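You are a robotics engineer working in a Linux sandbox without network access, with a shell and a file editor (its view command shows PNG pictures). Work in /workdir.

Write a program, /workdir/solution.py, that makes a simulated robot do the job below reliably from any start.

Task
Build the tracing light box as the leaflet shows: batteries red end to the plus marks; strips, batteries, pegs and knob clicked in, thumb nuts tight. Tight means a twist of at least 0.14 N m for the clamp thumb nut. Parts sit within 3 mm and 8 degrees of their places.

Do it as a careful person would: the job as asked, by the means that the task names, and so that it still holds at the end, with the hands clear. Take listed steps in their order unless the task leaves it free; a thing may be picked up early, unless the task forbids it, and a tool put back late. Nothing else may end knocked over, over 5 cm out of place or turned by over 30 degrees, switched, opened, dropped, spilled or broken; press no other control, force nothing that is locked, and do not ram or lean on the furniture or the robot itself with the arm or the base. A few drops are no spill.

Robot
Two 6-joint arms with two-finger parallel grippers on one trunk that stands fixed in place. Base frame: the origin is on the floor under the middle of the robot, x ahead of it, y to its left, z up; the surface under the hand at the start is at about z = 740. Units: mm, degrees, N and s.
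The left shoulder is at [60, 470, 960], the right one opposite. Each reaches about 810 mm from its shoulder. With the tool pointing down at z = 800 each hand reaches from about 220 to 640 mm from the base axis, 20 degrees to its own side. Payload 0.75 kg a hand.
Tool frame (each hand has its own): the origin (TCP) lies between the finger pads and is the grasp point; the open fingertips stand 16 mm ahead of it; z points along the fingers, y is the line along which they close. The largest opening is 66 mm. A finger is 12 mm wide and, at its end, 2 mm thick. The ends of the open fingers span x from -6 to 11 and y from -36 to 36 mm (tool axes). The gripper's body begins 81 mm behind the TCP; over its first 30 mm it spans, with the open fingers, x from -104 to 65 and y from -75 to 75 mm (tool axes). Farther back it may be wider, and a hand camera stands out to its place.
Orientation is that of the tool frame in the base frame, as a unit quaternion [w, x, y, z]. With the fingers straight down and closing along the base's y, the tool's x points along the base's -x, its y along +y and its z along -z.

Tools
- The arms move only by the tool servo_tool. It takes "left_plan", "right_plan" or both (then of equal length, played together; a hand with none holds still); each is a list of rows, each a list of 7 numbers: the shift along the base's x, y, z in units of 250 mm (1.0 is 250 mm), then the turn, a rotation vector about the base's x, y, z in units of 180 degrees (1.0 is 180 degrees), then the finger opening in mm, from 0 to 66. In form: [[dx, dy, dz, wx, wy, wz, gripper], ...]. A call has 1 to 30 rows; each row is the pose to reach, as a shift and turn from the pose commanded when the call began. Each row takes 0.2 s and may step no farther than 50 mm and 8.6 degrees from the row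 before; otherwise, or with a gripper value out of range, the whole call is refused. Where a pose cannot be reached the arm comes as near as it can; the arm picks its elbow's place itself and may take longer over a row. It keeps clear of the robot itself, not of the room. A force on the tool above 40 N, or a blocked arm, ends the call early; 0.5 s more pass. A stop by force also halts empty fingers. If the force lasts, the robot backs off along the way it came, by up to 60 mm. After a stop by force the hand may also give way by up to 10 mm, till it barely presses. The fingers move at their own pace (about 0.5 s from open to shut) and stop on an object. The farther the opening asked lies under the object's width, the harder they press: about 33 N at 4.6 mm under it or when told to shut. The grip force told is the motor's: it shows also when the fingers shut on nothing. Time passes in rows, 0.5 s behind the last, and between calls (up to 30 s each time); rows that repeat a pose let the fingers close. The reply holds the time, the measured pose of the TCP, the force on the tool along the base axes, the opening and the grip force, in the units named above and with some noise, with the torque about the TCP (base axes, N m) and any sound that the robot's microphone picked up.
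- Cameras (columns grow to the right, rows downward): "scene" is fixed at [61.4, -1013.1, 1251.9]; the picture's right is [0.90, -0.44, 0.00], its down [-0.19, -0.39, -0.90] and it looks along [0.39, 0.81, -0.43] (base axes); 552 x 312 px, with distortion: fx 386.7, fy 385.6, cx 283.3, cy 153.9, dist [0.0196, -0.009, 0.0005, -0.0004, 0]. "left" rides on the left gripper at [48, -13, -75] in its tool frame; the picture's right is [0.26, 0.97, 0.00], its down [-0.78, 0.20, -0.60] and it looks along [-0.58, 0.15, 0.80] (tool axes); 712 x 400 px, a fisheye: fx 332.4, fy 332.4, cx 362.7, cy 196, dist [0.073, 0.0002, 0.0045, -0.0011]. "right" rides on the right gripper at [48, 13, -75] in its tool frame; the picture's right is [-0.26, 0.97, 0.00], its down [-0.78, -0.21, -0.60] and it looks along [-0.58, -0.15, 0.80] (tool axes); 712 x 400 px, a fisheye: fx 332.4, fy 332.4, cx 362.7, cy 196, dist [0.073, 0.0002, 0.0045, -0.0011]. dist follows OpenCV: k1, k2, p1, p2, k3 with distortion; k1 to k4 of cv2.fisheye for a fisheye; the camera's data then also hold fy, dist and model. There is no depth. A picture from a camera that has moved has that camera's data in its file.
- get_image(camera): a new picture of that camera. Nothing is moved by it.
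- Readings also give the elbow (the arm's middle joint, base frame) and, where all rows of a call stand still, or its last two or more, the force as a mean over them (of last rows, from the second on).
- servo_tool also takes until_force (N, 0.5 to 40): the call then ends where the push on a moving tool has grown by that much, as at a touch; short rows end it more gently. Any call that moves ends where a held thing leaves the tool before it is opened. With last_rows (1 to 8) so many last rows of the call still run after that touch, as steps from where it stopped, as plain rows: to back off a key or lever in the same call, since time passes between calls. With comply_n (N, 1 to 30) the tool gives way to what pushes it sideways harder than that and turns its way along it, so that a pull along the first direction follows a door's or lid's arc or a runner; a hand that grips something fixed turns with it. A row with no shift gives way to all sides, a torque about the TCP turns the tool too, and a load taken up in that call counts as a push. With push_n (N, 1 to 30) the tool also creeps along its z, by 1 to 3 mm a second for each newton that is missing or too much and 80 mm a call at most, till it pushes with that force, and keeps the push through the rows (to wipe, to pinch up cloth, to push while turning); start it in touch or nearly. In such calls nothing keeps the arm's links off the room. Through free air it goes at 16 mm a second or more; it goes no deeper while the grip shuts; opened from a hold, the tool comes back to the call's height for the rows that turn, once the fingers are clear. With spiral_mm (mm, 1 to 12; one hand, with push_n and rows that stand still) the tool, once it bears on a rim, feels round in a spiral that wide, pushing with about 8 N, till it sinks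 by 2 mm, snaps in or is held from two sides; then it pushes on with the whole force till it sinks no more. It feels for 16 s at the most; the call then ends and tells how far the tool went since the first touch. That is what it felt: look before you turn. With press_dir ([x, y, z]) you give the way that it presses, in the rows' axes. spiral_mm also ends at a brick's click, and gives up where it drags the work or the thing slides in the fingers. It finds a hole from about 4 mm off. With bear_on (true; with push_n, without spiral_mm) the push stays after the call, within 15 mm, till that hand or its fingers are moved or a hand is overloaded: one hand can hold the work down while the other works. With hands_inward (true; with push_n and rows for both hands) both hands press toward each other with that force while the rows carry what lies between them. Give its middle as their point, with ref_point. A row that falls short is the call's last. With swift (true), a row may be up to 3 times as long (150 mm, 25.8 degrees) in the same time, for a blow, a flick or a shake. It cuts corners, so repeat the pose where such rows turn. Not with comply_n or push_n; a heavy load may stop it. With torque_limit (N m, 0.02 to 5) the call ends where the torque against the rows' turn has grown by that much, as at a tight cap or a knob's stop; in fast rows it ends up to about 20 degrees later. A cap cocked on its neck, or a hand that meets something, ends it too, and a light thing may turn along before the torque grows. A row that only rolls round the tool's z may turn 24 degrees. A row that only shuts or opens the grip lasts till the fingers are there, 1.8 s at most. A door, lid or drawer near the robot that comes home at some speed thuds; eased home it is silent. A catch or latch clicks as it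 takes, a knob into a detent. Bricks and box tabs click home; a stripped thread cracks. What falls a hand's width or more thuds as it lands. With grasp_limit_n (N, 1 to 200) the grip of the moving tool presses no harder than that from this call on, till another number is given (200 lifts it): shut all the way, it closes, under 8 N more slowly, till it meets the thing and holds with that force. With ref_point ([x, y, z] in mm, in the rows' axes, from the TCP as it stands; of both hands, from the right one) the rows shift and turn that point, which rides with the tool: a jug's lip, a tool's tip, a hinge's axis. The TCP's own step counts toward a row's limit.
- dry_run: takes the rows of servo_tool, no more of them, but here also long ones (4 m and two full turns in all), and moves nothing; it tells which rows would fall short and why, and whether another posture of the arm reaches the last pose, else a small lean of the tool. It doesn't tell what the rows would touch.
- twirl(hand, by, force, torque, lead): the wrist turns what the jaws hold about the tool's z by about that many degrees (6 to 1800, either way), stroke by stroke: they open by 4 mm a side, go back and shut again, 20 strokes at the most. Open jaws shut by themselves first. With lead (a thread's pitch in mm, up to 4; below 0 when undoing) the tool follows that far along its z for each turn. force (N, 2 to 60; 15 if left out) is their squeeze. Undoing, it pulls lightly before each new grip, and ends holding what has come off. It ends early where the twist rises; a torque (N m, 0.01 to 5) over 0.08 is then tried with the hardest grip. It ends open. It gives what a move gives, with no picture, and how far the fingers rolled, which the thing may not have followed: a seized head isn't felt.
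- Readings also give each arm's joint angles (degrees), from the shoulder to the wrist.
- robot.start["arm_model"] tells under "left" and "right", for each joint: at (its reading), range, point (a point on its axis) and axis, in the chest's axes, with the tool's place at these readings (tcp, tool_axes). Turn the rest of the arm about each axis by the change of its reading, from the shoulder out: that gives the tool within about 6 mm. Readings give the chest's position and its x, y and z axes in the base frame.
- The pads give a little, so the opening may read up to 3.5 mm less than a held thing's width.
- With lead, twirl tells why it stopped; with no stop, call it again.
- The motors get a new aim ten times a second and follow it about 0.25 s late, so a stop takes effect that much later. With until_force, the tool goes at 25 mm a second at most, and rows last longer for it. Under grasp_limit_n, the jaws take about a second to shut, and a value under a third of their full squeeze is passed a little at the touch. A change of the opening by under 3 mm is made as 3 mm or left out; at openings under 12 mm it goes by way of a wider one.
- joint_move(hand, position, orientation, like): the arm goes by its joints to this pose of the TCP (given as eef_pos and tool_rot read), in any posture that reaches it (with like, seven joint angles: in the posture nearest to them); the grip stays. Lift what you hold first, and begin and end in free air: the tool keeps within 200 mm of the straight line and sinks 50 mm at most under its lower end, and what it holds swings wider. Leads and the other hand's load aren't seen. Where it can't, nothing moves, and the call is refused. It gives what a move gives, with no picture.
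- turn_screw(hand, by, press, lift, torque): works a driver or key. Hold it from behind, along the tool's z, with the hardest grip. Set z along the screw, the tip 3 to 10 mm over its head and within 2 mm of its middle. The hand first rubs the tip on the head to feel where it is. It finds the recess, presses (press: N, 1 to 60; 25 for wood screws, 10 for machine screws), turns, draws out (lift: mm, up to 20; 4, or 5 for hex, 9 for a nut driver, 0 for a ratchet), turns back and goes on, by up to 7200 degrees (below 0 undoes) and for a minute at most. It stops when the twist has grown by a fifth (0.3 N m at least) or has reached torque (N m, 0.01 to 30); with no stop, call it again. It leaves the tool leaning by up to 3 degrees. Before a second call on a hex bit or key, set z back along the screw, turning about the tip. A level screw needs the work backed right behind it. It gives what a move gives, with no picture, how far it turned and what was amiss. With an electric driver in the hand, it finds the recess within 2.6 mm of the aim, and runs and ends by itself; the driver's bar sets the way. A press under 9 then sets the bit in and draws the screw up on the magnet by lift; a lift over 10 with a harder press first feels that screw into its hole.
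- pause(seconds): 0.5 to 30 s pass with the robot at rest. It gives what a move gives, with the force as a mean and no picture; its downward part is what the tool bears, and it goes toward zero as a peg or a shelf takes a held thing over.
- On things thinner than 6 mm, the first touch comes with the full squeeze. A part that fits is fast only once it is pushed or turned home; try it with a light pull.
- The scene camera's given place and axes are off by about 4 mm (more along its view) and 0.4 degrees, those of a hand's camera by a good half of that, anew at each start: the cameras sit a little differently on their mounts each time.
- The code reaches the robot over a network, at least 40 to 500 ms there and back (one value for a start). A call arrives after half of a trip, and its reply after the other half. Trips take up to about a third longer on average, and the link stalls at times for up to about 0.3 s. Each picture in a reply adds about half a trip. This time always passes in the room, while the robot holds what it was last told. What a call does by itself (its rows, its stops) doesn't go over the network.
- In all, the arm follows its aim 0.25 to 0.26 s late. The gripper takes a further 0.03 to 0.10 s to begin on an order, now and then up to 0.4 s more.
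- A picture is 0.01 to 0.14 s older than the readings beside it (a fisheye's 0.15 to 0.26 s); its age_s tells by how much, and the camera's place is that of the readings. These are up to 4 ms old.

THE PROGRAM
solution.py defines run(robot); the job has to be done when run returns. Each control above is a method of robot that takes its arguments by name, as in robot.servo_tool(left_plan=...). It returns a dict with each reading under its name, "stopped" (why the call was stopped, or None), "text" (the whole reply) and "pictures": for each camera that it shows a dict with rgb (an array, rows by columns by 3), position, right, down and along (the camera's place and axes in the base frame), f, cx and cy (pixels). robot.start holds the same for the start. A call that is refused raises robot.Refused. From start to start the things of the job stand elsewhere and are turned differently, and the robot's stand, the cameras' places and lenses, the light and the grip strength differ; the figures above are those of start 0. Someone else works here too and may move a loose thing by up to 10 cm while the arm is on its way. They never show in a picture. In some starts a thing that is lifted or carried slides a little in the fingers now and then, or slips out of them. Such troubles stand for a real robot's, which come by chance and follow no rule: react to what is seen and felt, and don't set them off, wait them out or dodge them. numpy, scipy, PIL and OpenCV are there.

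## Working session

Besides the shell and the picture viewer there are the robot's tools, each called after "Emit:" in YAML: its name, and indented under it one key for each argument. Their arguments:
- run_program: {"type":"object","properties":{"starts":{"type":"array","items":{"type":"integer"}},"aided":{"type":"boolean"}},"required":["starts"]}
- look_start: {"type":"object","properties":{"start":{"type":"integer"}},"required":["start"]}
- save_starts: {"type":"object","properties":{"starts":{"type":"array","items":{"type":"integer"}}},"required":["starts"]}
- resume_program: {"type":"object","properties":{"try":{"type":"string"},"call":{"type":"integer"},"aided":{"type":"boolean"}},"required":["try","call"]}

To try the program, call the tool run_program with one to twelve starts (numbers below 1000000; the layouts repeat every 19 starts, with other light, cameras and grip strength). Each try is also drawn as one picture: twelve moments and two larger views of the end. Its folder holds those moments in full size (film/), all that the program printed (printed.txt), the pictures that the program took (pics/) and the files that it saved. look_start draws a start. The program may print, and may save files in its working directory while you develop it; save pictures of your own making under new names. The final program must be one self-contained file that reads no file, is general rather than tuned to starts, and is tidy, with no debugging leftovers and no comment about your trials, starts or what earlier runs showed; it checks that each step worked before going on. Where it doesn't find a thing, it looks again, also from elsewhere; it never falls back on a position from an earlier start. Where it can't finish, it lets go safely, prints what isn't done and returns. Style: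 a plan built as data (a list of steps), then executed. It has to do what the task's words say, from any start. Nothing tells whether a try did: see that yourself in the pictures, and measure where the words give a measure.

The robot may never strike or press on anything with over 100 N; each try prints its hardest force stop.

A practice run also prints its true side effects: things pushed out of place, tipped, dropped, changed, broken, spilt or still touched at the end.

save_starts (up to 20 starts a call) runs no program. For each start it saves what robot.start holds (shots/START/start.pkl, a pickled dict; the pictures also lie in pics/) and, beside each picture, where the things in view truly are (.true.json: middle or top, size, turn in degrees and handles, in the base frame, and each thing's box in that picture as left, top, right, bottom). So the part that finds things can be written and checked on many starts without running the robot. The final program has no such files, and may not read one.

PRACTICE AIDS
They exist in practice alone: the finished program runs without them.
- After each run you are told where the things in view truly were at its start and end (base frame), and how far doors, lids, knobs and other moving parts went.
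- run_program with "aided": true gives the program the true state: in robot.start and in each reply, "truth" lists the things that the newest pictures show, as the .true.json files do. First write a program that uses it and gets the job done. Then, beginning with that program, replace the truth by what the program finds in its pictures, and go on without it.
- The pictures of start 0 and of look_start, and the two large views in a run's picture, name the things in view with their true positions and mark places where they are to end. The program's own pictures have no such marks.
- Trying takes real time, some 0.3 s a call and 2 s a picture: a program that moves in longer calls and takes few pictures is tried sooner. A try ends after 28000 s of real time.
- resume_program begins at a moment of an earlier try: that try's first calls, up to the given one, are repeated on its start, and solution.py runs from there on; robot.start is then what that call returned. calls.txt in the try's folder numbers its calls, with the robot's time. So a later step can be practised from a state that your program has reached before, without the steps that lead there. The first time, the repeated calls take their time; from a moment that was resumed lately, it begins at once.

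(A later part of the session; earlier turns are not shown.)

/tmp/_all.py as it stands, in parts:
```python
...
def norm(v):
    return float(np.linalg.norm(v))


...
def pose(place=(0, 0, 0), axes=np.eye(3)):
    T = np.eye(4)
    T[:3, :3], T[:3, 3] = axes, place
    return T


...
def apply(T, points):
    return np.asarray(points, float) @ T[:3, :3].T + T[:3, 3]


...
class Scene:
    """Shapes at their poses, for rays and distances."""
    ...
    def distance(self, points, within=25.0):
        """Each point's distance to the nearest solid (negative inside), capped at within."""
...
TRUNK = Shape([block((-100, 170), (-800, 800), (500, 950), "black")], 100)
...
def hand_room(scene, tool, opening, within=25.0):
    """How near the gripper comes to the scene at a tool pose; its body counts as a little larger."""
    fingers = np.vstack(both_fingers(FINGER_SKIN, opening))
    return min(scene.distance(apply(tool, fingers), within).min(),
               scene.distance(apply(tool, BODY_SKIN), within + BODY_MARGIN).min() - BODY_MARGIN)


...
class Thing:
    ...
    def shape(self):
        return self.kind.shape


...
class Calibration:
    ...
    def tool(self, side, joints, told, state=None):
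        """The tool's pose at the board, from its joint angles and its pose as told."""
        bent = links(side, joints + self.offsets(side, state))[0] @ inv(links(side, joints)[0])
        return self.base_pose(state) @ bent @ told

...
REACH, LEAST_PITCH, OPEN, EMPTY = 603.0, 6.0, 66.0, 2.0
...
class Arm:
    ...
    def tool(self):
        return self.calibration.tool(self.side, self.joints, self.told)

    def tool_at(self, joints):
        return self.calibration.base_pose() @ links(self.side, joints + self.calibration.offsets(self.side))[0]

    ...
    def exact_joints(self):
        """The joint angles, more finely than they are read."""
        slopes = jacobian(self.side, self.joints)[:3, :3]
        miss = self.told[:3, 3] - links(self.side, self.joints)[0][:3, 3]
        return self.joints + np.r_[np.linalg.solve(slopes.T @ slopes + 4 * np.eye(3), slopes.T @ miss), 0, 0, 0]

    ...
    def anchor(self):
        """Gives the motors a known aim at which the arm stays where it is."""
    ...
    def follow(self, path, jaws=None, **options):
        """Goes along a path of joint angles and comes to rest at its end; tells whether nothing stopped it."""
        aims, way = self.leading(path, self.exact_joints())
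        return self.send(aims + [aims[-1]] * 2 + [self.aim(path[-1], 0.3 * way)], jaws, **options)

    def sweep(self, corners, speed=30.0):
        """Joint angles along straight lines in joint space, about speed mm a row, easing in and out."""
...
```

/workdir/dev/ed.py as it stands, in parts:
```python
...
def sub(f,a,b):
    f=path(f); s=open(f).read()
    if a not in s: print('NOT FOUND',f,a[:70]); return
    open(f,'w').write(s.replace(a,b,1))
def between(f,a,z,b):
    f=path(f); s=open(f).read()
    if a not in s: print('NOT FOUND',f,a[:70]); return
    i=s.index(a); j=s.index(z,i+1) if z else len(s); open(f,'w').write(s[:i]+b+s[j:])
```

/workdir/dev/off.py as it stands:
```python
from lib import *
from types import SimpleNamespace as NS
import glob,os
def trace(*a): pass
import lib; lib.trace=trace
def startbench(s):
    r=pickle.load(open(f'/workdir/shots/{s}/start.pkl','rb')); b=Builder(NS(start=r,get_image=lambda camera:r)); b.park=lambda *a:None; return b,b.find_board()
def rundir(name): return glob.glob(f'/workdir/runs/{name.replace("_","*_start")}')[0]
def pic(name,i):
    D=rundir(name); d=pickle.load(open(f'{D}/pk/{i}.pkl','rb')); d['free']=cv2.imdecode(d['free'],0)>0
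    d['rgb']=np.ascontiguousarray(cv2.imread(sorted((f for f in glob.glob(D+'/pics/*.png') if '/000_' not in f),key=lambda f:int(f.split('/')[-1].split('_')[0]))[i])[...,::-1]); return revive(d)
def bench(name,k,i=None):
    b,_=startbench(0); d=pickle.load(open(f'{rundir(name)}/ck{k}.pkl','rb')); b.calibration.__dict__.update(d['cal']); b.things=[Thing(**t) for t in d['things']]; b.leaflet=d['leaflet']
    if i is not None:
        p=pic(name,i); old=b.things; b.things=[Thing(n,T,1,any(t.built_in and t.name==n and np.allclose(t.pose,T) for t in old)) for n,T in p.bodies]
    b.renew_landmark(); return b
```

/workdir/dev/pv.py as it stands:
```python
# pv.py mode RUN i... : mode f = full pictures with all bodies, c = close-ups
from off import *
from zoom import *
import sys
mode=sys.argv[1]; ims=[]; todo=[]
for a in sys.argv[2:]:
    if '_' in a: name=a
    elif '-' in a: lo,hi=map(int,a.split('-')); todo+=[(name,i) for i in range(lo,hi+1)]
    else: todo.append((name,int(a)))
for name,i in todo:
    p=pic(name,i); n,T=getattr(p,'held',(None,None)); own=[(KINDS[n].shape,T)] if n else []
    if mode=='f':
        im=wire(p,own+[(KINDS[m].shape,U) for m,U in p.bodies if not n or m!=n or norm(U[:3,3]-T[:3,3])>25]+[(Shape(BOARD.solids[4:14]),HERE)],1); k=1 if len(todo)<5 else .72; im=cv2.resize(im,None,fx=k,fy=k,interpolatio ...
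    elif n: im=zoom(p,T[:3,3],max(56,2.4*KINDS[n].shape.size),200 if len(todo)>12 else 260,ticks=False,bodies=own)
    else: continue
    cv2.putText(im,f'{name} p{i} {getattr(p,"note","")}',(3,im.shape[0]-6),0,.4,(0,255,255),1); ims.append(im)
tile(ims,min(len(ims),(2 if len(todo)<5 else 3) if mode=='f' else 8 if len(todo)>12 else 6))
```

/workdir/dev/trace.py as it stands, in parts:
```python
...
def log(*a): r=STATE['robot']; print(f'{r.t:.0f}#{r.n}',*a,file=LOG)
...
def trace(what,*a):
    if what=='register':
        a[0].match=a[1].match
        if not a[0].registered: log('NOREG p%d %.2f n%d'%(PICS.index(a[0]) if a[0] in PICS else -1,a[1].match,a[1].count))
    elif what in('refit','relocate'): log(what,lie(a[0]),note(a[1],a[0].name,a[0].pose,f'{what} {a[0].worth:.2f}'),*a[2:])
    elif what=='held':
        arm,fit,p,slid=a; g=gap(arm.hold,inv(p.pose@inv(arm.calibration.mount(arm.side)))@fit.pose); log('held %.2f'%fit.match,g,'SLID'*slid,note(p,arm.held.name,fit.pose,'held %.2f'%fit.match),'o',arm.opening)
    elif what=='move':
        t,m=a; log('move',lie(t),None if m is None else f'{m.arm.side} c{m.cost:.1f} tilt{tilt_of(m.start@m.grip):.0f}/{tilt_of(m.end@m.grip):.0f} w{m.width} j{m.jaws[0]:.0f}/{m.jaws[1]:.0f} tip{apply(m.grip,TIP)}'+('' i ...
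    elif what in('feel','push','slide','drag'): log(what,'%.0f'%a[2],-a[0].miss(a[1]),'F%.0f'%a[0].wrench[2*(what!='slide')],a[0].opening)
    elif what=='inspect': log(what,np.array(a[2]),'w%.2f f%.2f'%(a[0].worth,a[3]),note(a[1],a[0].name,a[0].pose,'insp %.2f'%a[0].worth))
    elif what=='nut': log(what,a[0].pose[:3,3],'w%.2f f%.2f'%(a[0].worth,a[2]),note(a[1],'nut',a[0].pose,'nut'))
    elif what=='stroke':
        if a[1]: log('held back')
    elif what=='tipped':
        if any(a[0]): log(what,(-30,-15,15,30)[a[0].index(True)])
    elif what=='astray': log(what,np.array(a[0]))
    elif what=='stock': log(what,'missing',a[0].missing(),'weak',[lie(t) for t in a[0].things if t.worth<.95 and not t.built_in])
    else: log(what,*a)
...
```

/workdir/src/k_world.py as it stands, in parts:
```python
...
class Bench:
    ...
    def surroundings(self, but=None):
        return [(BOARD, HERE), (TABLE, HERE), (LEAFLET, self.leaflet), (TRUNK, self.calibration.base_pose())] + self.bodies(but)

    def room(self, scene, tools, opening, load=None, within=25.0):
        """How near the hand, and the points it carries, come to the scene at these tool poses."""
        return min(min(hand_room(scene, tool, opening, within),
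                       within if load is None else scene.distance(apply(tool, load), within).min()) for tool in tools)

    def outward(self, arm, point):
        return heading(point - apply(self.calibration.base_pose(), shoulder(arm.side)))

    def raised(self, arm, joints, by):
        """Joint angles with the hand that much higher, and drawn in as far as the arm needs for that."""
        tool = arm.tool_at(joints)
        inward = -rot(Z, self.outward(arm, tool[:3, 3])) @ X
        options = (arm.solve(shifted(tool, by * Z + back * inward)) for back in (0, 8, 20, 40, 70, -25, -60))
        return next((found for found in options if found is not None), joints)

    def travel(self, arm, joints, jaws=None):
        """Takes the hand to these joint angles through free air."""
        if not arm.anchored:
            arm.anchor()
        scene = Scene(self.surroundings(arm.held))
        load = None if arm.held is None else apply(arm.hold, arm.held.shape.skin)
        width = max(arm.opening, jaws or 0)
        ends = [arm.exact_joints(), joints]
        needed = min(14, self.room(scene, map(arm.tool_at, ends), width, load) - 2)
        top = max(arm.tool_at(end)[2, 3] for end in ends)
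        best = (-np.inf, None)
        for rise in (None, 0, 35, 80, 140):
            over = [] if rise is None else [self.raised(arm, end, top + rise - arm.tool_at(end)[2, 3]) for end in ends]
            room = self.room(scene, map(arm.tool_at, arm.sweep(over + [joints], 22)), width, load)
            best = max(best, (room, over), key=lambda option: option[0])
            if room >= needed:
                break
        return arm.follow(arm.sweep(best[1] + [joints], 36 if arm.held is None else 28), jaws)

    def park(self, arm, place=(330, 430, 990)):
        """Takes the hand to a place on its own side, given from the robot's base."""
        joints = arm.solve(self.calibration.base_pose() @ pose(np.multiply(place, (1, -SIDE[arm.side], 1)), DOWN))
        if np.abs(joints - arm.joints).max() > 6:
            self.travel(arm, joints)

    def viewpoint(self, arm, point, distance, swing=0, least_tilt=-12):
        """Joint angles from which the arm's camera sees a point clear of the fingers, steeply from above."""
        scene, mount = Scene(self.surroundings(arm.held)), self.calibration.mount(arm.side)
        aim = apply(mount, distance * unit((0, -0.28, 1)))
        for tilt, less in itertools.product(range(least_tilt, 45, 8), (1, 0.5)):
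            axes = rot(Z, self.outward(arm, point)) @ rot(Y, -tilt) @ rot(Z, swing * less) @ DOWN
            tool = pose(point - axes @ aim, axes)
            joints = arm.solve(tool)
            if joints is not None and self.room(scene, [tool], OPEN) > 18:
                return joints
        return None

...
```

View /workdir/v/a.png

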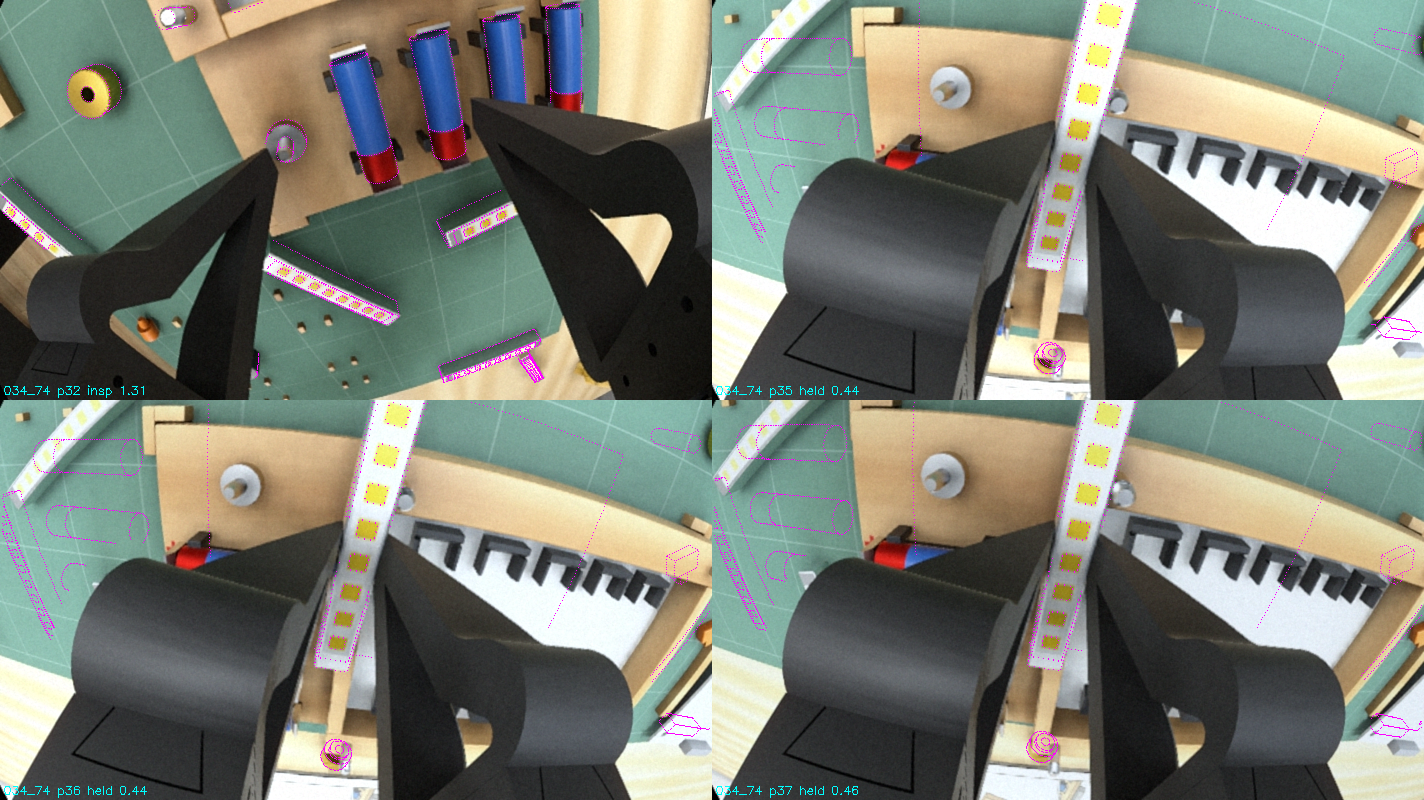

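```bash
cd /workdir && ./lg 034_90 14 15 | cut -c1-170 | head -60; grep -c "left the tool" runs/03*/log.txt runs/029*/log.txt | grep -v ":0"
```

```text
943#424 ===== 14 screw on thumb nut 1
943#424 move nut [-109. 12. 6.] t0 w1.43 right c1.4 tilt20/20 w20.6 j34/34 tip[0. -1.4 -2.3]
956#427 refit nut [-108.8 12.2 5.8] t2 w1.52 p81 m0.60
961#429 miss [-0.1 1. 0.4]
968#433 held 0.50 [-0.4 -0.1 0.5 0.1 -2.9 -0.1] p82 m0.52 o 18.6
972#435 feel 0 [0.3 -0.2 3.4] F-0 18.6
978#436 feel 3 [0.4 -0.2 3.2] F1 18.6
978#437 held 0.56 [0. -0.1 -0.4 0. -1.5 -0. ] p83 m0.53 o 18.6
978#437 first turn 63
990#444 inspect [0.8 4. 0.6] w1.52 f0.62 p84 m0.57
990#444 strokes right 35 108.0 -18.0
999#447 nut [70. -78.1 52.9] w1.43 f0.50 p85 m0.44
1021#452 nut [70.2 -78.2 51.9] w1.39 f0.49 p86 m0.44
1040#456 nut [70.1 -78. 50.9] w1.34 f0.44 p87 m0.43
1061#460 nut [69.6 -78.2 49.5] w1.33 f0.40 p88 m0.39
1081#464 nut [69.9 -77.8 48.4] w1.34 f0.46 p89 m0.42
1088#466 nut [69. -78.1 48. ] w1.34 f0.42 p90 m0.43
1095#468 nut [69.1 -78.3 47.8] w1.30 f0.35 p91 m0.43
1100#469 > stopped in row 11 (right hand): the torque grew by the amount asked; the commanded pose is now the measured one
1110#474 nut [69.7 -78.1 47.1] w1.33 f0.44 p92 m0.42
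1110#474 held back
1115#475 > stopped in row 11 (right hand): the torque grew by the amount asked; the commanded pose is now the measured one
1125#480 nut [69.9 -78.1 47.3] w1.35 f0.45 p93 m0.39
1125#480 held back
1135#485 ===== 15 screw on thumb nut 2
1135#485 move nut [-117.8 -28. 5.8] t0 w1.47 left c1.1 tilt15/15 w20.6 j34/34 tip[0. -1. -2.4]
1146#488 refit nut [-117.8 -28. 5.8] t0 w1.53 p94 m0.60
1154#491 miss [-1.8 1.2 -1.1]
1160#495 held 0.55 [0.4 0.1 0.5 0. -1.8 -0. ] p95 m0.52 o 19.4
1165#497 feel 0 [0.4 -1.1 4.5] F1 18.6
1171#498 feel 3 [-0.4 -0.6 4.6] F2 18.2
1171#499 held 0.53 [1.3 -0.1 -1.3 0.1 3.7 -0.1] p96 m0.52 o 18.2
1171#499 astray [1.6 6.5 4. ]
1173#500 pull 3.899232017995132
1175#501 TROUBLE the nut's thread has caught
1185#508 refit nut [68. 77.6 53.4] t1 w1.43 p97 m0.59
1185#508 strokes left 25 30.0 -96.0
1192#510 nut [69.1 78.4 51.5] w1.52 f0.55 p98 m0.65
1216#515 nut [70.5 77.4 52.3] w1.50 f0.54 p99 m0.65
1236#519 nut [70.5 77.5 51.1] w1.51 f0.56 p100 m0.66
1256#523 nut [70.2 77.6 50.3] w1.51 f0.55 p101 m0.64
1276#527 nut [70.3 77.7 48.8] w1.49 f0.51 p102 m0.64
1283#529 nut [70.3 77.6 48.6] w1.50 f0.53 p103 m0.65
1290#531 nut [70.3 77.6 48.1] w1.49 f0.52 p104 m0.63
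1298#533 nut [70.5 77.6 47.8] w1.46 f0.49 p105 m0.66
1302#534 > stopped in row 10 (left hand): the torque grew by the amount asked; the commanded pose is now the measured one
1311#538 nut [70.6 77.5 47.5] w1.49 f0.51 p106 m0.65
1311#538 held back
1315#539 > stopped in row 7 (left hand): the held thing left the tool; the commanded pose is now the measured one
1329#544 nut [70. 77.9 48.1] w-0.45 f0.03 p107 m0.38
1329#544 TROUBLE the nut has come off its stud
1342#551 NOREG p108 0.25 n710
1342#551 refit nut [88.2 74. 48.7] t2 w1.48 p108 m0.25
1342#551 move nut [88.2 74. 48.7] t2 w1.48 left c1.6 tilt26/25 w20.6 j34/34 tip[0. -1.7 -2.1]
1345#553 NOREG p109 0.13 n359
1345#553 refit nut [88.8 74.1 46.6] t2 w1.57 p109 m0.13
1352#556 miss [0.4 -0.6 0.9]
1355#558 pull 1.2643977609687909
1357#559 TROUBLE the nut's thread has caught
1367#566 NOREG p110 0.27 n602
runs/030_start75/log.txt:1
runs/034_start82/log.txt:1
runs/034_start87/log.txt:1
runs/034_start88/log.txt:1
runs/034_start90/log.txt:1
runs/029_start53/log.txt:2
runs/029_start57/log.txt:2
runs/029_start58/log.txt:4
runs/029_start61/log.txt:2
runs/029_start62/log.txt:1
```

```bash
cd /workdir && grep -B3 -A3 "left the tool" runs/030*/log.txt runs/034*/log.txt runs/029*/log.txt | cut -c9-190 | grep -v "feel\|push" | head -90
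```

```text
_start75/log.txt-1291#481   > stopped in row 11 (left hand): the torque grew by the amount asked; the commanded pose is now the measured one
_start75/log.txt-1302#486 nut [70.  78.1 47.7] w1.48 f0.53 p108 m0.67
_start75/log.txt-1302#486 held back
_start75/log.txt:1306#487   > stopped in row 5 (left hand): the held thing left the tool; the commanded pose is now the measured one
_start75/log.txt-1315#491   > stopped in row 5 (left hand): the torque grew by the amount asked; the commanded pose is now the measured one
_start75/log.txt-1322#495 nut [69.8 78.2 47.8] w1.47 f0.55 p109 m0.70
_start75/log.txt-1322#495 held back

_start82/log.txt-1277#533   > stopped in row 4 (left hand): the torque grew by the amount asked; the commanded pose is now the measured one
_start82/log.txt-1282#537 nut [ 69.9 -78.4  48.2] w1.34 f0.52 p120 m0.76
_start82/log.txt-1282#537 held back
_start82/log.txt:1284#538   > stopped in row 4 (left hand): the held thing left the tool; the commanded pose is now the measured one
_start82/log.txt-1291#542 nut [ 69.9 -78.4  48.2] w1.31 f0.49 p121 m0.74
_start82/log.txt-1293#543   > stopped in row 4 (left hand): the torque grew by the amount asked; the commanded pose is now the measured one
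_start82/log.txt-1298#547 nut [ 69.9 -78.4  48.2] w1.29 f0.50 p122 m0.71

_start87/log.txt-1049#467   > stopped in row 10 (left hand): the torque grew by the amount asked; the commanded pose is now the measured one
_start87/log.txt-1058#471 nut [ 69.7 -78.1  47.9] w1.43 f0.55 p99 m0.70
_start87/log.txt-1058#471 held back
_start87/log.txt:1060#472   > stopped in row 4 (left hand): the held thing left the tool; the commanded pose is now the measured one
_start87/log.txt-1066#476 nut [ 69.6 -78.1  48. ] w1.42 f0.54 p100 m0.71
_start87/log.txt-1072#478 nut [ 69.8 -78.1  47.9] w1.39 f0.55 p101 m0.73
_start87/log.txt-1079#480 nut [ 69.8 -78.1  47.9] w1.39 f0.54 p102 m0.73

_start88/log.txt-1027#468   > stopped in row 5 (left hand): the torque grew by the amount asked; the commanded pose is now the measured one
_start88/log.txt-1032#472 nut [ 69.7 -78.6  47.6] w1.38 f0.44 p107 m0.77
_start88/log.txt-1032#472 held back
_start88/log.txt:1036#473   > stopped in row 4 (left hand): the held thing left the tool; the commanded pose is now the measured one
_start88/log.txt-1042#477 nut [ 69.9 -78.6  47.5] w1.31 f0.47 p108 m0.78
_start88/log.txt-1043#478   > stopped in row 3 (left hand): the torque grew by the amount asked; the commanded pose is now the measured one
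_start88/log.txt-1048#482 nut [ 69.8 -78.6  47.4] w1.35 f0.42 p109 m0.75

_start90/log.txt-1302#534   > stopped in row 10 (left hand): the torque grew by the amount asked; the commanded pose is now the measured one
_start90/log.txt-1311#538 nut [70.6 77.5 47.5] w1.49 f0.51 p106 m0.65
_start90/log.txt-1311#538 held back
_start90/log.txt:1315#539   > stopped in row 7 (left hand): the held thing left the tool; the commanded pose is now the measured one
_start90/log.txt-1329#544 nut [70.  77.9 48.1] w-0.45 f0.03 p107 m0.38
_start90/log.txt-1329#544 TROUBLE the nut has come off its stud
_start90/log.txt-1342#551 NOREG p108 0.25 n710

_start53/log.txt-975#455 astray [2.2 7.  2.1]
_start53/log.txt-977#456 TROUBLE the nut does not go into its place
_start53/log.txt-979#458 held 0.60 [ 0.1 -0.  -0.  -0.2 -4.6  0.2]  p101 m0.32 o 18.5
_start53/log.txt:984#459   > heard: thud stopped in row 22 (left hand): the held thing left the tool; the commanded pose is now the measured one
_start53/log.txt-985#460 TROUBLE the nut slipped out of the fingers
_start53/log.txt-1004#468 refit nut [-195.1 -158.7    6.4] t0 w-0.04 AMB p102 m0.32
_start53/log.txt-1004#468 relocate nut [-211.4 -207.4   10.4] t89 w-0.04 AMB p102 m0.32 True

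_start53/log.txt-1032#476 move nut [-77.9 137.9   5.9] t0 w1.38 left c4.1 tilt25/25 w20.6 j34/34 tip[ 0.   1.1 -0.8]
_start53/log.txt-1046#480 refit nut [-77.4 138.2   6.4] t0 w1.13 p106 m0.64
_start53/log.txt-1051#482 miss [-0.1  0.3  1.1]
_start53/log.txt:1054#484   > stopped in row 6 (left hand): the held thing left the tool; the commanded pose is now the measured one
_start53/log.txt-1055#485 TROUBLE the nut slipped out of the fingers
_start53/log.txt-1064#492 refit nut [-79.1 138.4   6.1] t0 w1.53 AMB p107 m0.51
_start53/log.txt-1069#494 refit nut [-78.9 138.4   5.6] t1 w1.55 p108 m0.66

_start57/log.txt-693#299 NOREG p67 0.31 n42
_start57/log.txt-693#299 refit panel [ 35.  305.8   9.8] t6 w1.09 p67 m0.31
_start57/log.txt-698#301 miss [0.3 0.5 0.1]
_start57/log.txt:704#304   > stopped in row 6 (left hand): the held thing left the tool; the commanded pose is now the measured one
_start57/log.txt-705#305 TROUBLE the panel slipped out of the fingers
_start57/log.txt-716#312 refit panel [ 40.5 226.5   2. ] t0 w0.43 p68 m0.61
_start57/log.txt-716#312 relocate panel [ 54.2 276.2   8. ] t2 w0.43 p68 m0.61 True

_start57/log.txt-1475#574 move nut [-105.9   76.     6. ] t1 w1.47 left c0.5 tilt9/10 w20.6 j34/34 tip[ 0.  -0.7 -2.4]
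_start57/log.txt-1488#578 refit nut [-105.7   76.8    6.1] t1 w1.54 p119 m0.69
_start57/log.txt-1494#580 miss [0.5 0.2 0.2]
_start57/log.txt:1498#582   > stopped in row 7 (left hand): the held thing left the tool; the commanded pose is now the measured one
_start57/log.txt-1498#583 TROUBLE the nut slipped out of the fingers
_start57/log.txt-1509#590 refit nut [-108.4   74.6    6. ] t1 w1.55 p120 m0.68
_start57/log.txt-1509#590 move nut [-108.4   74.6    6. ] t1 w1.55 right c0.8 tilt14/15 w20.6 j34/34 tip[ 0.  -1.  -2.4]

_start58/log.txt-1554#616   > stopped in row 7 (left hand): the torque grew by the amount asked; the commanded pose is now the measured one
_start58/log.txt-1561#620 nut [69.9 78.2 47.5] w1.49 f0.55 p164 m0.66
_start58/log.txt-1561#620 held back
_start58/log.txt:1565#621   > stopped in row 5 (left hand): the held thing left the tool; the commanded pose is now the measured one
_start58/log.txt:1574#625   > stopped in row 5 (left hand): the held thing left the tool; the commanded pose is now the measured one
_start58/log.txt-1580#629 nut [69.8 78.2 47.5] w1.46 f0.50 p165 m0.66
_start58/log.txt-1603#633 nut [69.7 78.5 47.5] w1.43 f0.48 p166 m0.69
_start58/log.txt-1625#637 nut [69.8 78.4 47.6] w1.46 f0.52 p167 m0.69

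_start58/log.txt-1633#642 move nut [-205.2  -70.9    6.8] t1 w1.09 right c0.2 tilt1/0 w20.6 j34/34 tip[ 0.  -0.  -2.5]
_start58/log.txt-1644#645 refit nut [-205.3  -71.6    5.9] t1 w1.50 p168 m0.67
_start58/log.txt-1649#647 miss [-0.2  0.1 -0.8]
_start58/log.txt:1655#650   > stopped in row 6 (right hand): the held thing left the tool; the commanded pose is now the measured one
_start58/log.txt-1656#651 TROUBLE the nut slipped out of the fingers
_start58/log.txt-1666#658 refit nut [-79.8 -78.8  47.9] t0 w-0.22 AMB p169 m0.70
_start58/log.txt-1666#658 relocate nut [-132.6  -70.8    6.5] t1 w-0.22 AMB p169 m0.70 True

_start58/log.txt-1678#662 refit nut [-132.   -71.2    5.4] t0 w1.48 AMB p171 m0.60
```

```bash
cd /workdir && ./py dev/pv.py f 034_90 105 106 107 108; sed -n 534,546p runs/034_start90/calls.txt; cat > /tmp/t31.py <<'E'
from off import *
for i in (104,105,106,107): 
    p=pic('034_90',i); print(i,p.reading[1],p.reading[2][:3,3])
E
./py /tmp/t31.py
```

```text
534 1301.8 s servo_tool
535 1302.8 s joint_move
536 1304.5 s servo_tool
537 1311.3 s servo_tool
538 1311.5 s get_image
539 1315.3 s servo_tool
540 1316.3 s joint_move
541 1317.6 s servo_tool
542 1322.9 s servo_tool
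543 1328.9 s servo_tool
544 1329.1 s get_image
545 1330.5 s servo_tool
546 1331.6 s servo_tool
104 [ 46.   59.6  43.6 -27.2  73.7  77.5] [537.3 101.3 813.3]
105 [ 46.   59.5  43.7 -27.1  73.7  77.4] [537.3 101.8 813.2]
106 [ 46.   59.4  44.2 -27.2  73.1  77.5] [537.3 101.5 811.9]
107 [ 46.1  59.3  44.4 -26.9  73.1  77.3] [536.  101.1 812.3]
```

View /workdir/v/a.png

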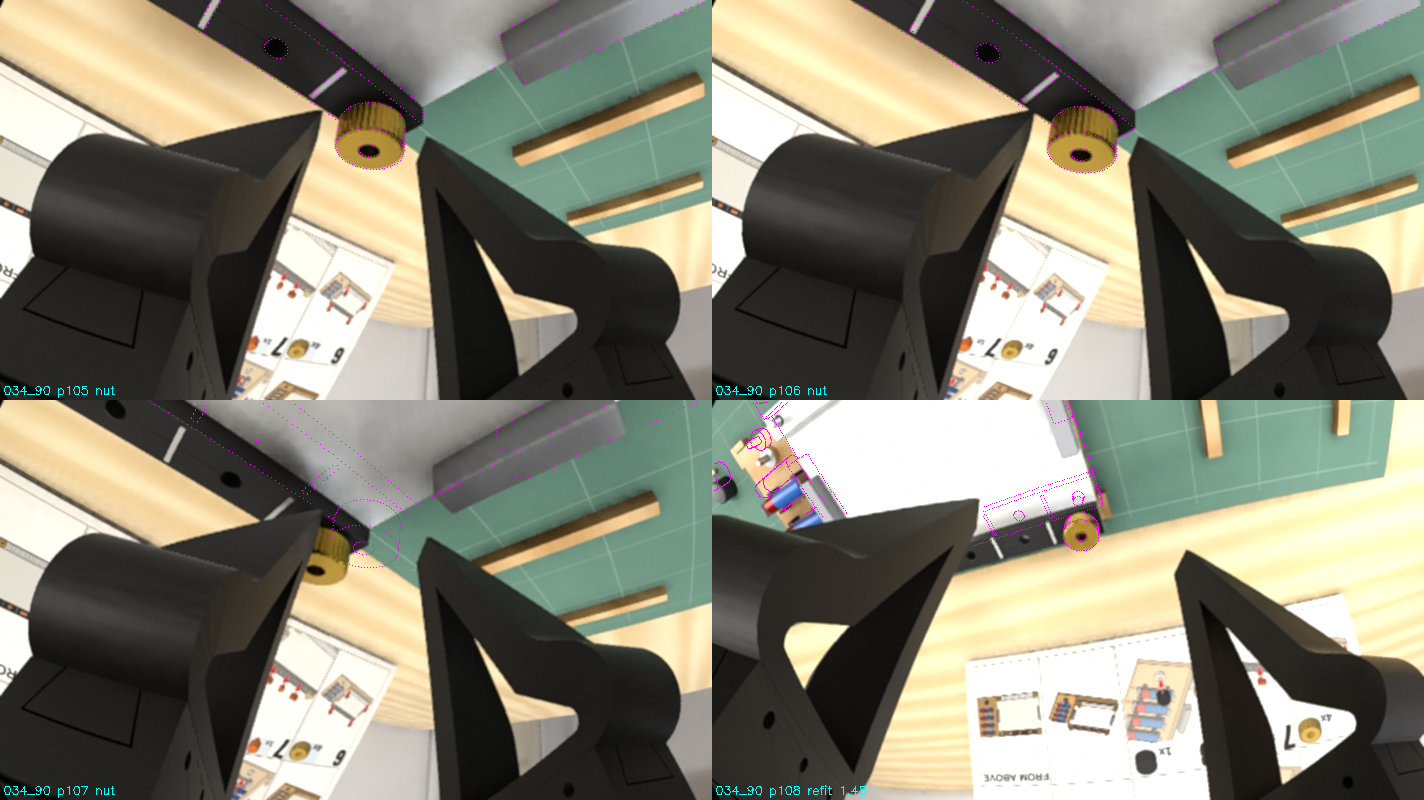

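```bash
cd /workdir && for f in runs/0{25,26,29,30,34}_*/log.txt; do awk -v f=${f:5:12} '/NOREG/{n=substr($5,2)+0; if(n>100){c++; if(c<=8) s=s" "$3":"$4"/"n}} END{if(c) print f,c,s}' $f; done; cat src/d_see.py
```

```text
029_start53/ 7  p103:0.07/1075 p104:0.30/1557 p117:0.23/1001 p118:0.24/862 p119:0.29/579 p120:0.30/1396 p121:0.20/1058
029_start61/ 1  p2:0.29/574
030_start72/ 1  p2:0.26/550
034_start74/ 102  p34:0.10/1187 p35:0.05/961 p36:0.06/982 p37:0.07/929 p38:0.06/967 p39:0.06/917 p40:0.05/949 p41:0.06/900
034_start88/ 24  p149:0.04/231 p150:0.18/769 p151:0.24/1221 p152:0.08/576 p153:0.23/1793 p154:0.15/705 p155:0.17/694 p156:0.22/1164
034_start90/ 9  p108:0.25/710 p109:0.13/359 p110:0.27/602 p111:0.24/438 p112:0.28/608 p113:0.20/497 p114:0.27/620 p116:0.23/624
# ----------------------------------------------------------------------------------------------
# Pictures, and fitting shapes to the edges in them
# ----------------------------------------------------------------------------------------------

MAT_HUE = np.array([0.77, 1, 0.885])


def colour_cast(rgb):
    """A camera's colour cast, judged by the green mat; None if it sees too little of that."""
    pixels = cv2.blur(rgb, (5, 5))[::3, ::3].reshape(-1, 3).astype(float)
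    r, g, b = pixels.T
    mat = (r + b < 1.8 * g) & (r < 0.93 * g) & (g > 60) & (g < 230)
    return np.median(pixels[mat] / g[mat, None], axis=0) / MAT_HUE if mat.sum() > 1500 else None


def balanced(rgb, cast):
    """A picture without its colour cast; what is burnt out stays white."""
    image = cv2.GaussianBlur(rgb.astype(np.float32), (0, 0), 0.7)
    share = ramp(image.min(2, keepdims=True), 252, 200)
    return np.minimum(image * (1 + share * (1 / cast - 1)), 255).astype(np.float32)


class Picture:
    """One fisheye picture. self.pose is the camera's pose as best known."""

    def __init__(self, data, cast):
        self.rgb = np.asarray(data["rgb"])
        own = colour_cast(self.rgb)
        self.cast = cast if own is None else own
        self.image = balanced(self.rgb, self.cast)
        self.focal = np.array([data["f"], data.get("fy", data["f"])], float)
        self.centre = np.array([data["cx"], data["cy"]], float)
        self.lens = np.array(data["dist"], float)
        u, _, v = np.linalg.svd(np.column_stack([data["right"], data["down"], data["along"]]))
        self.told = pose(data["position"], u @ v)
        self.pose = self.told
        self.free = np.ones(self.rgb.shape[:2], bool)
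        self.paints, self.reading, self.registered = None, None, False

    def _bend(self, theta):
        t, k = theta * theta, self.lens
        return 1 + t * (k[0] + t * (k[1] + t * (k[2] + t * k[3])))

    def pixel(self, q):
        """Pixels of points given in the camera's frame."""
        r = np.hypot(q[..., 0], q[..., 1]) + 1e-12
        theta = np.minimum(np.arctan2(r, q[..., 2]), 1.7)
        return q[..., :2] * (theta * self._bend(theta) / r)[..., None] * self.focal + self.centre

    def project(self, points):
        return self.pixel((np.asarray(points, float) - self.pose[:3, 3]) @ self.pose[:3, :3])

    def rays(self, pixels):
        m = (np.asarray(pixels, float) - self.centre) / self.focal
        theta = r = np.linalg.norm(m, axis=-1) + 1e-12
        for _ in range(6):
            theta = r / self._bend(theta)
        return np.concatenate([m * (np.sin(theta) / r)[..., None], np.cos(theta)[..., None]], -1) @ self.pose[:3, :3].T

    def on_level(self, pixels, height):
        rays = self.rays(pixels)
        return self.pose[:3, 3] + rays * ((height - self.pose[2, 3]) / np.minimum(rays[..., 2], -1e-3))[..., None]

    def shows(self, pixels, border=2):
        """Whether the pixels lie in the picture and not on the hand's own fingers."""
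        rows, columns = self.free.shape
        u, v = np.round(pixels[..., 0]).astype(int), np.round(pixels[..., 1]).astype(int)
        inside = (u >= border) & (u < columns - border) & (v >= border) & (v < rows - border)
        return inside & self.free[np.clip(v, 0, rows - 1), np.clip(u, 0, columns - 1)]

    def colours(self, pixels):
        pixels = np.asarray(pixels, np.float32)
        if not pixels.size:
            return np.zeros(pixels.shape[:-1] + (3,))
        grid = pixels.reshape(len(pixels), -1, 2)
        found = cv2.remap(self.image, grid[..., 0], grid[..., 1], cv2.INTER_CUBIC, borderMode=cv2.BORDER_REPLICATE)
        return found.reshape(pixels.shape[:-1] + (3,))


class Edges:
    """Points on the visible edges of one body of a scene, and the edges found near each in a picture."""

    PEAKS = 4

    def __init__(self, picture, bodies, index, reach, lines=None, spacing=4):
        self.picture = picture
        shape, T = bodies[index]
        scene, eye = Scene(bodies), picture.pose[:3, 3]
        solid, scaled, tangent = shape.edges(apply(inv(T), eye))
        local = shape.points(solid, scaled)
        if lines is not None:
            local, tangent = np.vstack([local, lines[0]]), np.vstack([tangent, lines[1]])
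            solid, scaled = np.r_[solid, np.full(len(lines[0]), -1)], np.vstack([scaled, lines[0]])
        points = apply(T, local)
        pixels = picture.project(points)
        keep = np.flatnonzero(picture.shows(pixels))
        run = picture.project(points[keep] + 0.2 * tangent[keep] @ T[:3, :3].T) - pixels[keep]
        normal = unit(run)[:, ::-1] * (1, -1)
        cell = np.c_[pixels[keep] // spacing, solid[keep], np.round(normal * 1.5)].astype(np.int64)
        first = np.unique(cell @ (1, 1000, 10 ** 6, 10 ** 10, 10 ** 11), return_index=True)[1]
        keep, normal = keep[first], normal[first]
        points, pixels, solid = points[keep], pixels[keep], solid[keep]
        line = solid < 0
        distance = np.linalg.norm(points - eye, axis=1)
        sides = []
        for side in (-1, 1):
            depth, hit, facing = scene.cast(eye, picture.rays(pixels + side * normal * np.where(line, 3, 1.3)[:, None]))
            sides.append((depth, hit, *scene.looks(hit, facing)))
        (_, hit0, paint0, colour0), (_, hit1, paint1, colour1) = sides
        own = solid + scene.first[index]
        hidden = scene.cast(eye, unit(points - eye))[0] < distance - 0.6
        change = colour1 - colour0
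        strong = np.linalg.norm(change, axis=1) > 28
        shiny = (paint0 == PAINT["steel"]) | (paint1 == PAINT["steel"])
        step_edge = ((hit0 == own) | (hit1 == own)) & strong & ~shiny
        good = ~hidden & np.where(line, (paint0 == PAINT["mat"]) & (paint1 == PAINT["mat"]), step_edge)
        self.local, self.solid, self.scaled = local[keep][good], solid[good], scaled[keep][good]
        self.pixels, self.normal, self.line = pixels[good], normal[good], line[good]
        self.crease = (paint0 == paint1)[good] & ~self.line
        self._search(colour0[good], colour1[good], reach)

    def _search(self, before, after, reach):
        steps = np.arange(-reach - 3, reach + 3.01, 0.5)
        pixels = self.pixels[:, None] + steps[:, None] * self.normal[:, None]
        seen = self.picture.colours(pixels)
        change = seen[:, 7:-3] - seen[:, 3:-7]
        size = np.linalg.norm(change, axis=2)
        level = seen[:, 5:-5].mean(2) + 25
        along = np.einsum("nsc,nc->ns", change, unit(after - before))
        hue = [np.linalg.norm(chroma(found) - chroma(wanted)[:, None], axis=2)
               for found, wanted in ((seen[:, :-10], before), (seen[:, 10:], after))]
        tinted = np.linalg.norm(chroma(after) - chroma(before), axis=1) > 0.15
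        turned = tinted[:, None] & (np.einsum("nsc,nc->ns", chroma(seen[:, 10:]) - chroma(seen[:, :-10]),
                                              unit(chroma(after) - chroma(before))) > 0.08)
        response = np.where(turned | self.crease[:, None], size, np.maximum(along, 0))
        quality = np.minimum(response / level / 0.22, 1) * np.exp(-(hue[0] ** 2 + hue[1] ** 2) / 0.1)
        quality[self.crease] *= 0.6
        grey = seen.mean(2)
        ridge = grey[:, 5:-5] - (grey[:, :-10] + grey[:, 10:]) / 2
        lopsided = np.abs(grey[:, :-10] - grey[:, 10:])
        response[self.line] = ridge[self.line]
        quality[self.line] = (np.clip((ridge - 0.5 * lopsided) / level / 0.035, 0, 1)
                              * np.exp(-(hue[0] ** 2 + hue[1] ** 2) / 0.05))[self.line]
        quality *= self.picture.shows(pixels[:, 5:-5])
        left, middle, right = response[:, :-2], response[:, 1:-1], response[:, 2:]
        wide = ndimage.maximum_filter1d(response, 7, axis=1)[:, 1:-1]
        score = np.where(middle >= wide, quality[:, 1:-1], 0)
        offset = steps[6:-6] + 0.25 * np.clip((left - right) / np.minimum(left - 2 * middle + right, -1e-6), -1, 1)
        best = np.argsort(-score, axis=1)[:, :self.PEAKS]
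        self.offset, self.quality = np.take_along_axis(offset, best, 1), np.take_along_axis(score, best, 1)

    def across(self, T):
        """How far across the edge each point moves when the body has the pose T."""
        return ((self.picture.project(apply(T, self.local)) - self.pixels) * self.normal).sum(1)

    def slopes(self, T):
        here = self.across(T)
        return np.column_stack([(self.across(moved(T, 0.01 * e)) - here) / 0.01 for e in np.eye(6)])


def chroma(rgb):
    return (rgb + 12) / (rgb + 12).sum(-1, keepdims=True) * np.sqrt(3)


def settle(slopes, offset, quality, stiffness, pull, starts, scales):
    """From each start, the step that best lays the points on found edges; the best of them, with its information."""
    x = starts
    for scale in scales:
        miss = offset - (x @ slopes.T)[..., None]
        like = quality * np.exp(-0.5 * (miss / scale) ** 2)
        share = like / (like.sum(2, keepdims=True) + 0.15)
        weight = share.sum(2) / (scale ** 2 * 3)
        aim = (share * offset).sum(2) / (scale ** 2 * 3)
        information = (slopes.T * weight[:, None]) @ slopes
        x = np.linalg.solve(information + stiffness, (aim @ slopes + stiffness @ pull)[..., None])[..., 0]
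    miss = offset - (x @ slopes.T)[..., None]
    like = (quality * np.exp(-0.5 * (miss / max(scales[-1], 0.9)) ** 2)).max(2)
    best = np.argmax(like.sum(1) - 0.5 * np.einsum("ki,ij,kj->k", x - pull, stiffness, x - pull))
    return x[best], information[best], like[best]


@dataclass
class Fit:
    pose: np.ndarray
    match: float
    count: int
    information: np.ndarray
    edges: list = field(default_factory=list)


def fit_body(views, shape, guess, spread, reaches=(10, 4), lines=None, tries=24):
    """Fits a shape to views, each a picture with the other bodies in it. spread: the guess's 6 x 6 covariance."""
    stiffness, T = np.linalg.inv(spread), guess
    chance = np.random.default_rng(0)
    fit = Fit(guess, 0.0, 0, np.zeros((6, 6)))
    for n, reach in enumerate(reaches):
        found = [Edges(picture, [(shape, T)] + others, 0, reach, lines, 4 if reach < 12 else 7)
                 for picture, others in views]
        if sum(len(e.local) for e in found) < 8:
            return Fit(guess, 0.0, 0, np.zeros((6, 6)))
        starts = np.zeros((1, 6))
        if n == 0:
            starts = np.vstack([starts, chance.multivariate_normal(np.zeros(6), spread, tries)])
        scales = np.r_[np.geomspace(max(reach / 3, 1.2), 1.0, 6), 0.7, 0.6]
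        step, information, like = settle(np.vstack([e.slopes(T) for e in found]), np.vstack([e.offset for e in found]),
                                         np.vstack([e.quality for e in found]), stiffness, gap(T, guess), starts, scales)
        T = moved(T, step)
        fit = Fit(T, float(like.mean()), len(like), information, found)
    return fit
```

```bash
cd /workdir && cat > /tmp/e.py <<'E'
from ed import *
between('k_world.py','    def travel(self, arm, joints, jaws=None):','    def park(','''    def travel(self, arm, joints, jaws=None):
        """Takes the hand to these joint angles through free air, by the lowest way that leaves it room."""
        if not arm.anchored:
            arm.anchor()
        scene = Scene([body for body in self.surroundings(arm.held) if body[0] is not TRUNK])
        load = None if arm.held is None else apply(arm.hold, arm.held.shape.skin)
        width, ends = max(arm.opening, jaws or 0), [arm.exact_joints(), joints]
        places = np.array([arm.tool_at(end)[:3, 3] for end in ends])
        at_ends = np.array([self.room(scene, arm.tool_at(end), width, load) for end in ends])

        def spare(tool):
            needed = at_ends - 2 + 0.2 * np.linalg.norm(places - tool[:3, 3], axis=1)
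            return self.room(scene, tool, width, load) - min(14, *needed)
        best = (-np.inf, None)
        for rise in (None, 0, 35, 80, 140):
            over = [] if rise is None else [self.raised(arm, end, places[:, 2].max() + rise - z) for end, z in zip(ends, places[:, 2])]
            best = max(best, (min(spare(arm.tool_at(way)) for way in arm.sweep(over + [joints], 8)), over), key=lambda option: option[0])
            if best[0] >= 0:
                break
        trace("way", best[0], rise)
        return arm.follow(arm.sweep(best[1] + [joints], 36 if arm.held is None else 28), jaws)

''')
between('k_world.py','    def room(self','    def outward','''    def room(self, scene, tool, opening, load=None, within=20.0):
        """How near the hand, and the points it carries, come to the scene at a tool pose."""
        return min(hand_room(scene, tool, opening, within), within if load is None else scene.distance(apply(tool, load), within).min())

''')
sub('k_world.py','self.room(scene, [tool], OPEN) > 18','self.room(scene, tool, OPEN) > 18')
sub('../dev/trace.py',"    elif what=='astray'","    elif what=='way':\n        if a[0]<0: log(what,'%.1f'%a[0],a[1])\n    elif what=='astray'")
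E
cat dev/ed.py; grep -n "self.room(" src/*.py; ./py /tmp/e.py; cat py; cat dev/lib.py | head -20; ./lg 034_88 19 20 | cut -c1-200 | grep -v "feel\|push"| head -50
```

```text
def path(f): return '/workdir/'+(f if '/' in f else 'src/'+f)+('' if f.endswith('.py') else '.py')
def sub(f,a,b):
    f=path(f); s=open(f).read()
    if a not in s: print('NOT FOUND',f,a[:70]); return
    open(f,'w').write(s.replace(a,b,1))
def between(f,a,z,b):
    f=path(f); s=open(f).read()
    if a not in s: print('NOT FOUND',f,a[:70]); return
    i=s.index(a); j=s.index(z,i+1) if z else len(s); open(f,'w').write(s[:i]+b+s[j:])
src/k_world.py:135:        needed = min(14, self.room(scene, map(arm.tool_at, ends), width, load) - 2)
src/k_world.py:140:            room = self.room(scene, map(arm.tool_at, arm.sweep(over + [joints], 22)), width, load)
src/k_world.py:160:            if joints is not None and self.room(scene, [tool], OPEN) > 18:
#!/bin/sh
PYTHONPATH=$PYTHONPATH:/workdir:/workdir/dev exec python "$@"
1686#698 ===== 19 click in flat peg 1
1686#698 move flat peg [157.6 42.6 -0.1] t90 w1.12 left c23.9 tilt30/56 w7 j29/14 tip[0. 0.9 0.5] LAY[-72. 303.] t90 lean40 on10
1692#700 refit flat peg [158. 43.2 -0.5] t89 w1.33 p146 m0.63
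1698#703 drag 0 [0.7 0.7 -0.4] F-1 0.0
1703#704 drag 5 [-4.9 1.9 -10.4] F-6 0.0
1712#710 refit flat peg [115.6 85.6 -0.5] t89 w-0.26 AMB p147 m0.59
1712#710 relocate flat peg [115.9 58.4 -6. ] t91 w-0.26 AMB p147 m0.59 True
1712#710 refit flat peg [115.9 58.4 -6. ] t90 w1.33 p147 m0.59
1712#710 move flat peg [115.9 58.4 -6. ] t90 w1.33 None
1718#712 refit flat peg [116.1 57.5 -5.6] t90 w1.35 p148 m0.60
1724#715 drag 0 [-1.6 1.2 -1.8] F1 0.0
1729#716 drag 5 [-14. -35.8 0.6] F-6 0.0
1738#722 NOREG p149 0.04 n231
1738#722 refit flat peg [116.1 117.5 -5.6] t90 w-0.19 AMB p149 m0.04
1738#722 relocate flat peg [58.8 13. 49. ] t50 w-0.19 AMB p149 m0.04 True
1738#722 refit flat peg [59.3 11.9 48.5] t48 w0.92 AMB p149 m0.04
1745#724 NOREG p150 0.18 n769
1745#724 refit flat peg [60.2 10.1 43.6] t87 w0.84 AMB p150 m0.18
1754#727 NOREG p151 0.24 n1221
1754#727 refit flat peg [60.4 11.5 43.5] t89 w0.88 AMB p151 m0.24
1760#729 NOREG p152 0.08 n576
1760#729 refit flat peg [61.1 10.4 44.3] t99 w0.93 AMB p152 m0.08
1769#732 NOREG p153 0.23 n1793
1769#732 refit flat peg [61.4 8.8 43.8] t96 w1.08 p153 m0.23
1769#732 move flat peg [61.4 8.8 43.8] t96 w1.08 left c16.5 tilt15/50 w7 j20/14 tip[0. 2. 0.2] LAY[-152. 215.] t90 lean40 on9
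1779#735 NOREG p154 0.15 n705
1779#735 refit flat peg [61.2 10.5 40.1] t91 w0.88 AMB p154 m0.15
1785#737 NOREG p155 0.17 n694
1785#737 refit flat peg [62.6 13.3 40.9] t53 w0.92 AMB p155 m0.17
1794#740 NOREG p156 0.22 n1164
1794#740 refit flat peg [59.7 9.2 43.9] t52 w1.00 p156 m0.22
1800#742 NOREG p157 0.07 n585
1800#742 refit flat peg [61.7 9.5 46.7] t48 w0.87 AMB p157 m0.07
1809#745 NOREG p158 0.24 n1835
1809#745 refit flat peg [61.5 10. 46.4] t55 w1.13 AMB p158 m0.24
1809#745 move flat peg [61.5 10. 46.4] t55 w1.13 AMB left c5.4 tilt24/35 w7 j14/20 tip[0. 0.3 0.4]
1819#748 NOREG p159 0.20 n792
1819#748 refit flat peg [59.5 11.6 44.4] t91 w0.87 AMB p159 m0.20
1825#750 NOREG p160 0.17 n731
1825#750 refit flat peg [61. 11.5 42.3] t92 w0.95 p160 m0.17
1834#753 NOREG p161 0.27 n1151
1834#753 refit flat peg [61.5 11. 42.7] t87 w0.93 AMB p161 m0.27
1840#755 NOREG p162 0.07 n595
1840#755 refit flat peg [62. 9.7 44.6] t93 w0.87 AMB p162 m0.07
1849#758 NOREG p163 0.22 n1813
1849#758 refit flat peg [63.1 8.7 45.3] t47 w1.13 p163 m0.22
1849#758 move flat peg [63.1 8.7 45.3] t47 w1.13 left c17.2 tilt28/53 w7 j14/14 tip[0. -1.9 0.7] LAY[-72. 303.] t90 lean40 on9
1859#761 NOREG p164 0.17 n702
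1859#761 refit flat peg [63.2 7.1 40.4] t92 w0.90 p164 m0.17
1865#763 NOREG p165 0.17 n698Traceback (most recent call last):
  File "/tmp/e.py", line 31, in <module>
    sub('../dev/trace.py',"    elif what=='astray'","    elif what=='way':\n        if a[0]<0: log(what,'%.1f'%a[0],a[1])\n    elif what=='astray'")
    ~~~^^^^^^^^^^^^^^^^^^^^^^^^^^^^^^^^^^^^^^^^^^^^^^^^^^^^^^^^^^^^^^^^^^^^^^^^^^^^^^^^^^^^^^^^^^^^^^^^^^^^^^^^^^^^^^^^^^^^^^^^^^^^^^^^^^^^^^^^^^^^^
  File "/workdir/dev/ed.py", line 3, in sub
    f=path(f); s=open(f).read()
                 ~~~~^^^
FileNotFoundError: [Errno 2] No such file or directory: '/workdir/../dev/trace.py'
cat: dev/lib.py: No such file or directory
```

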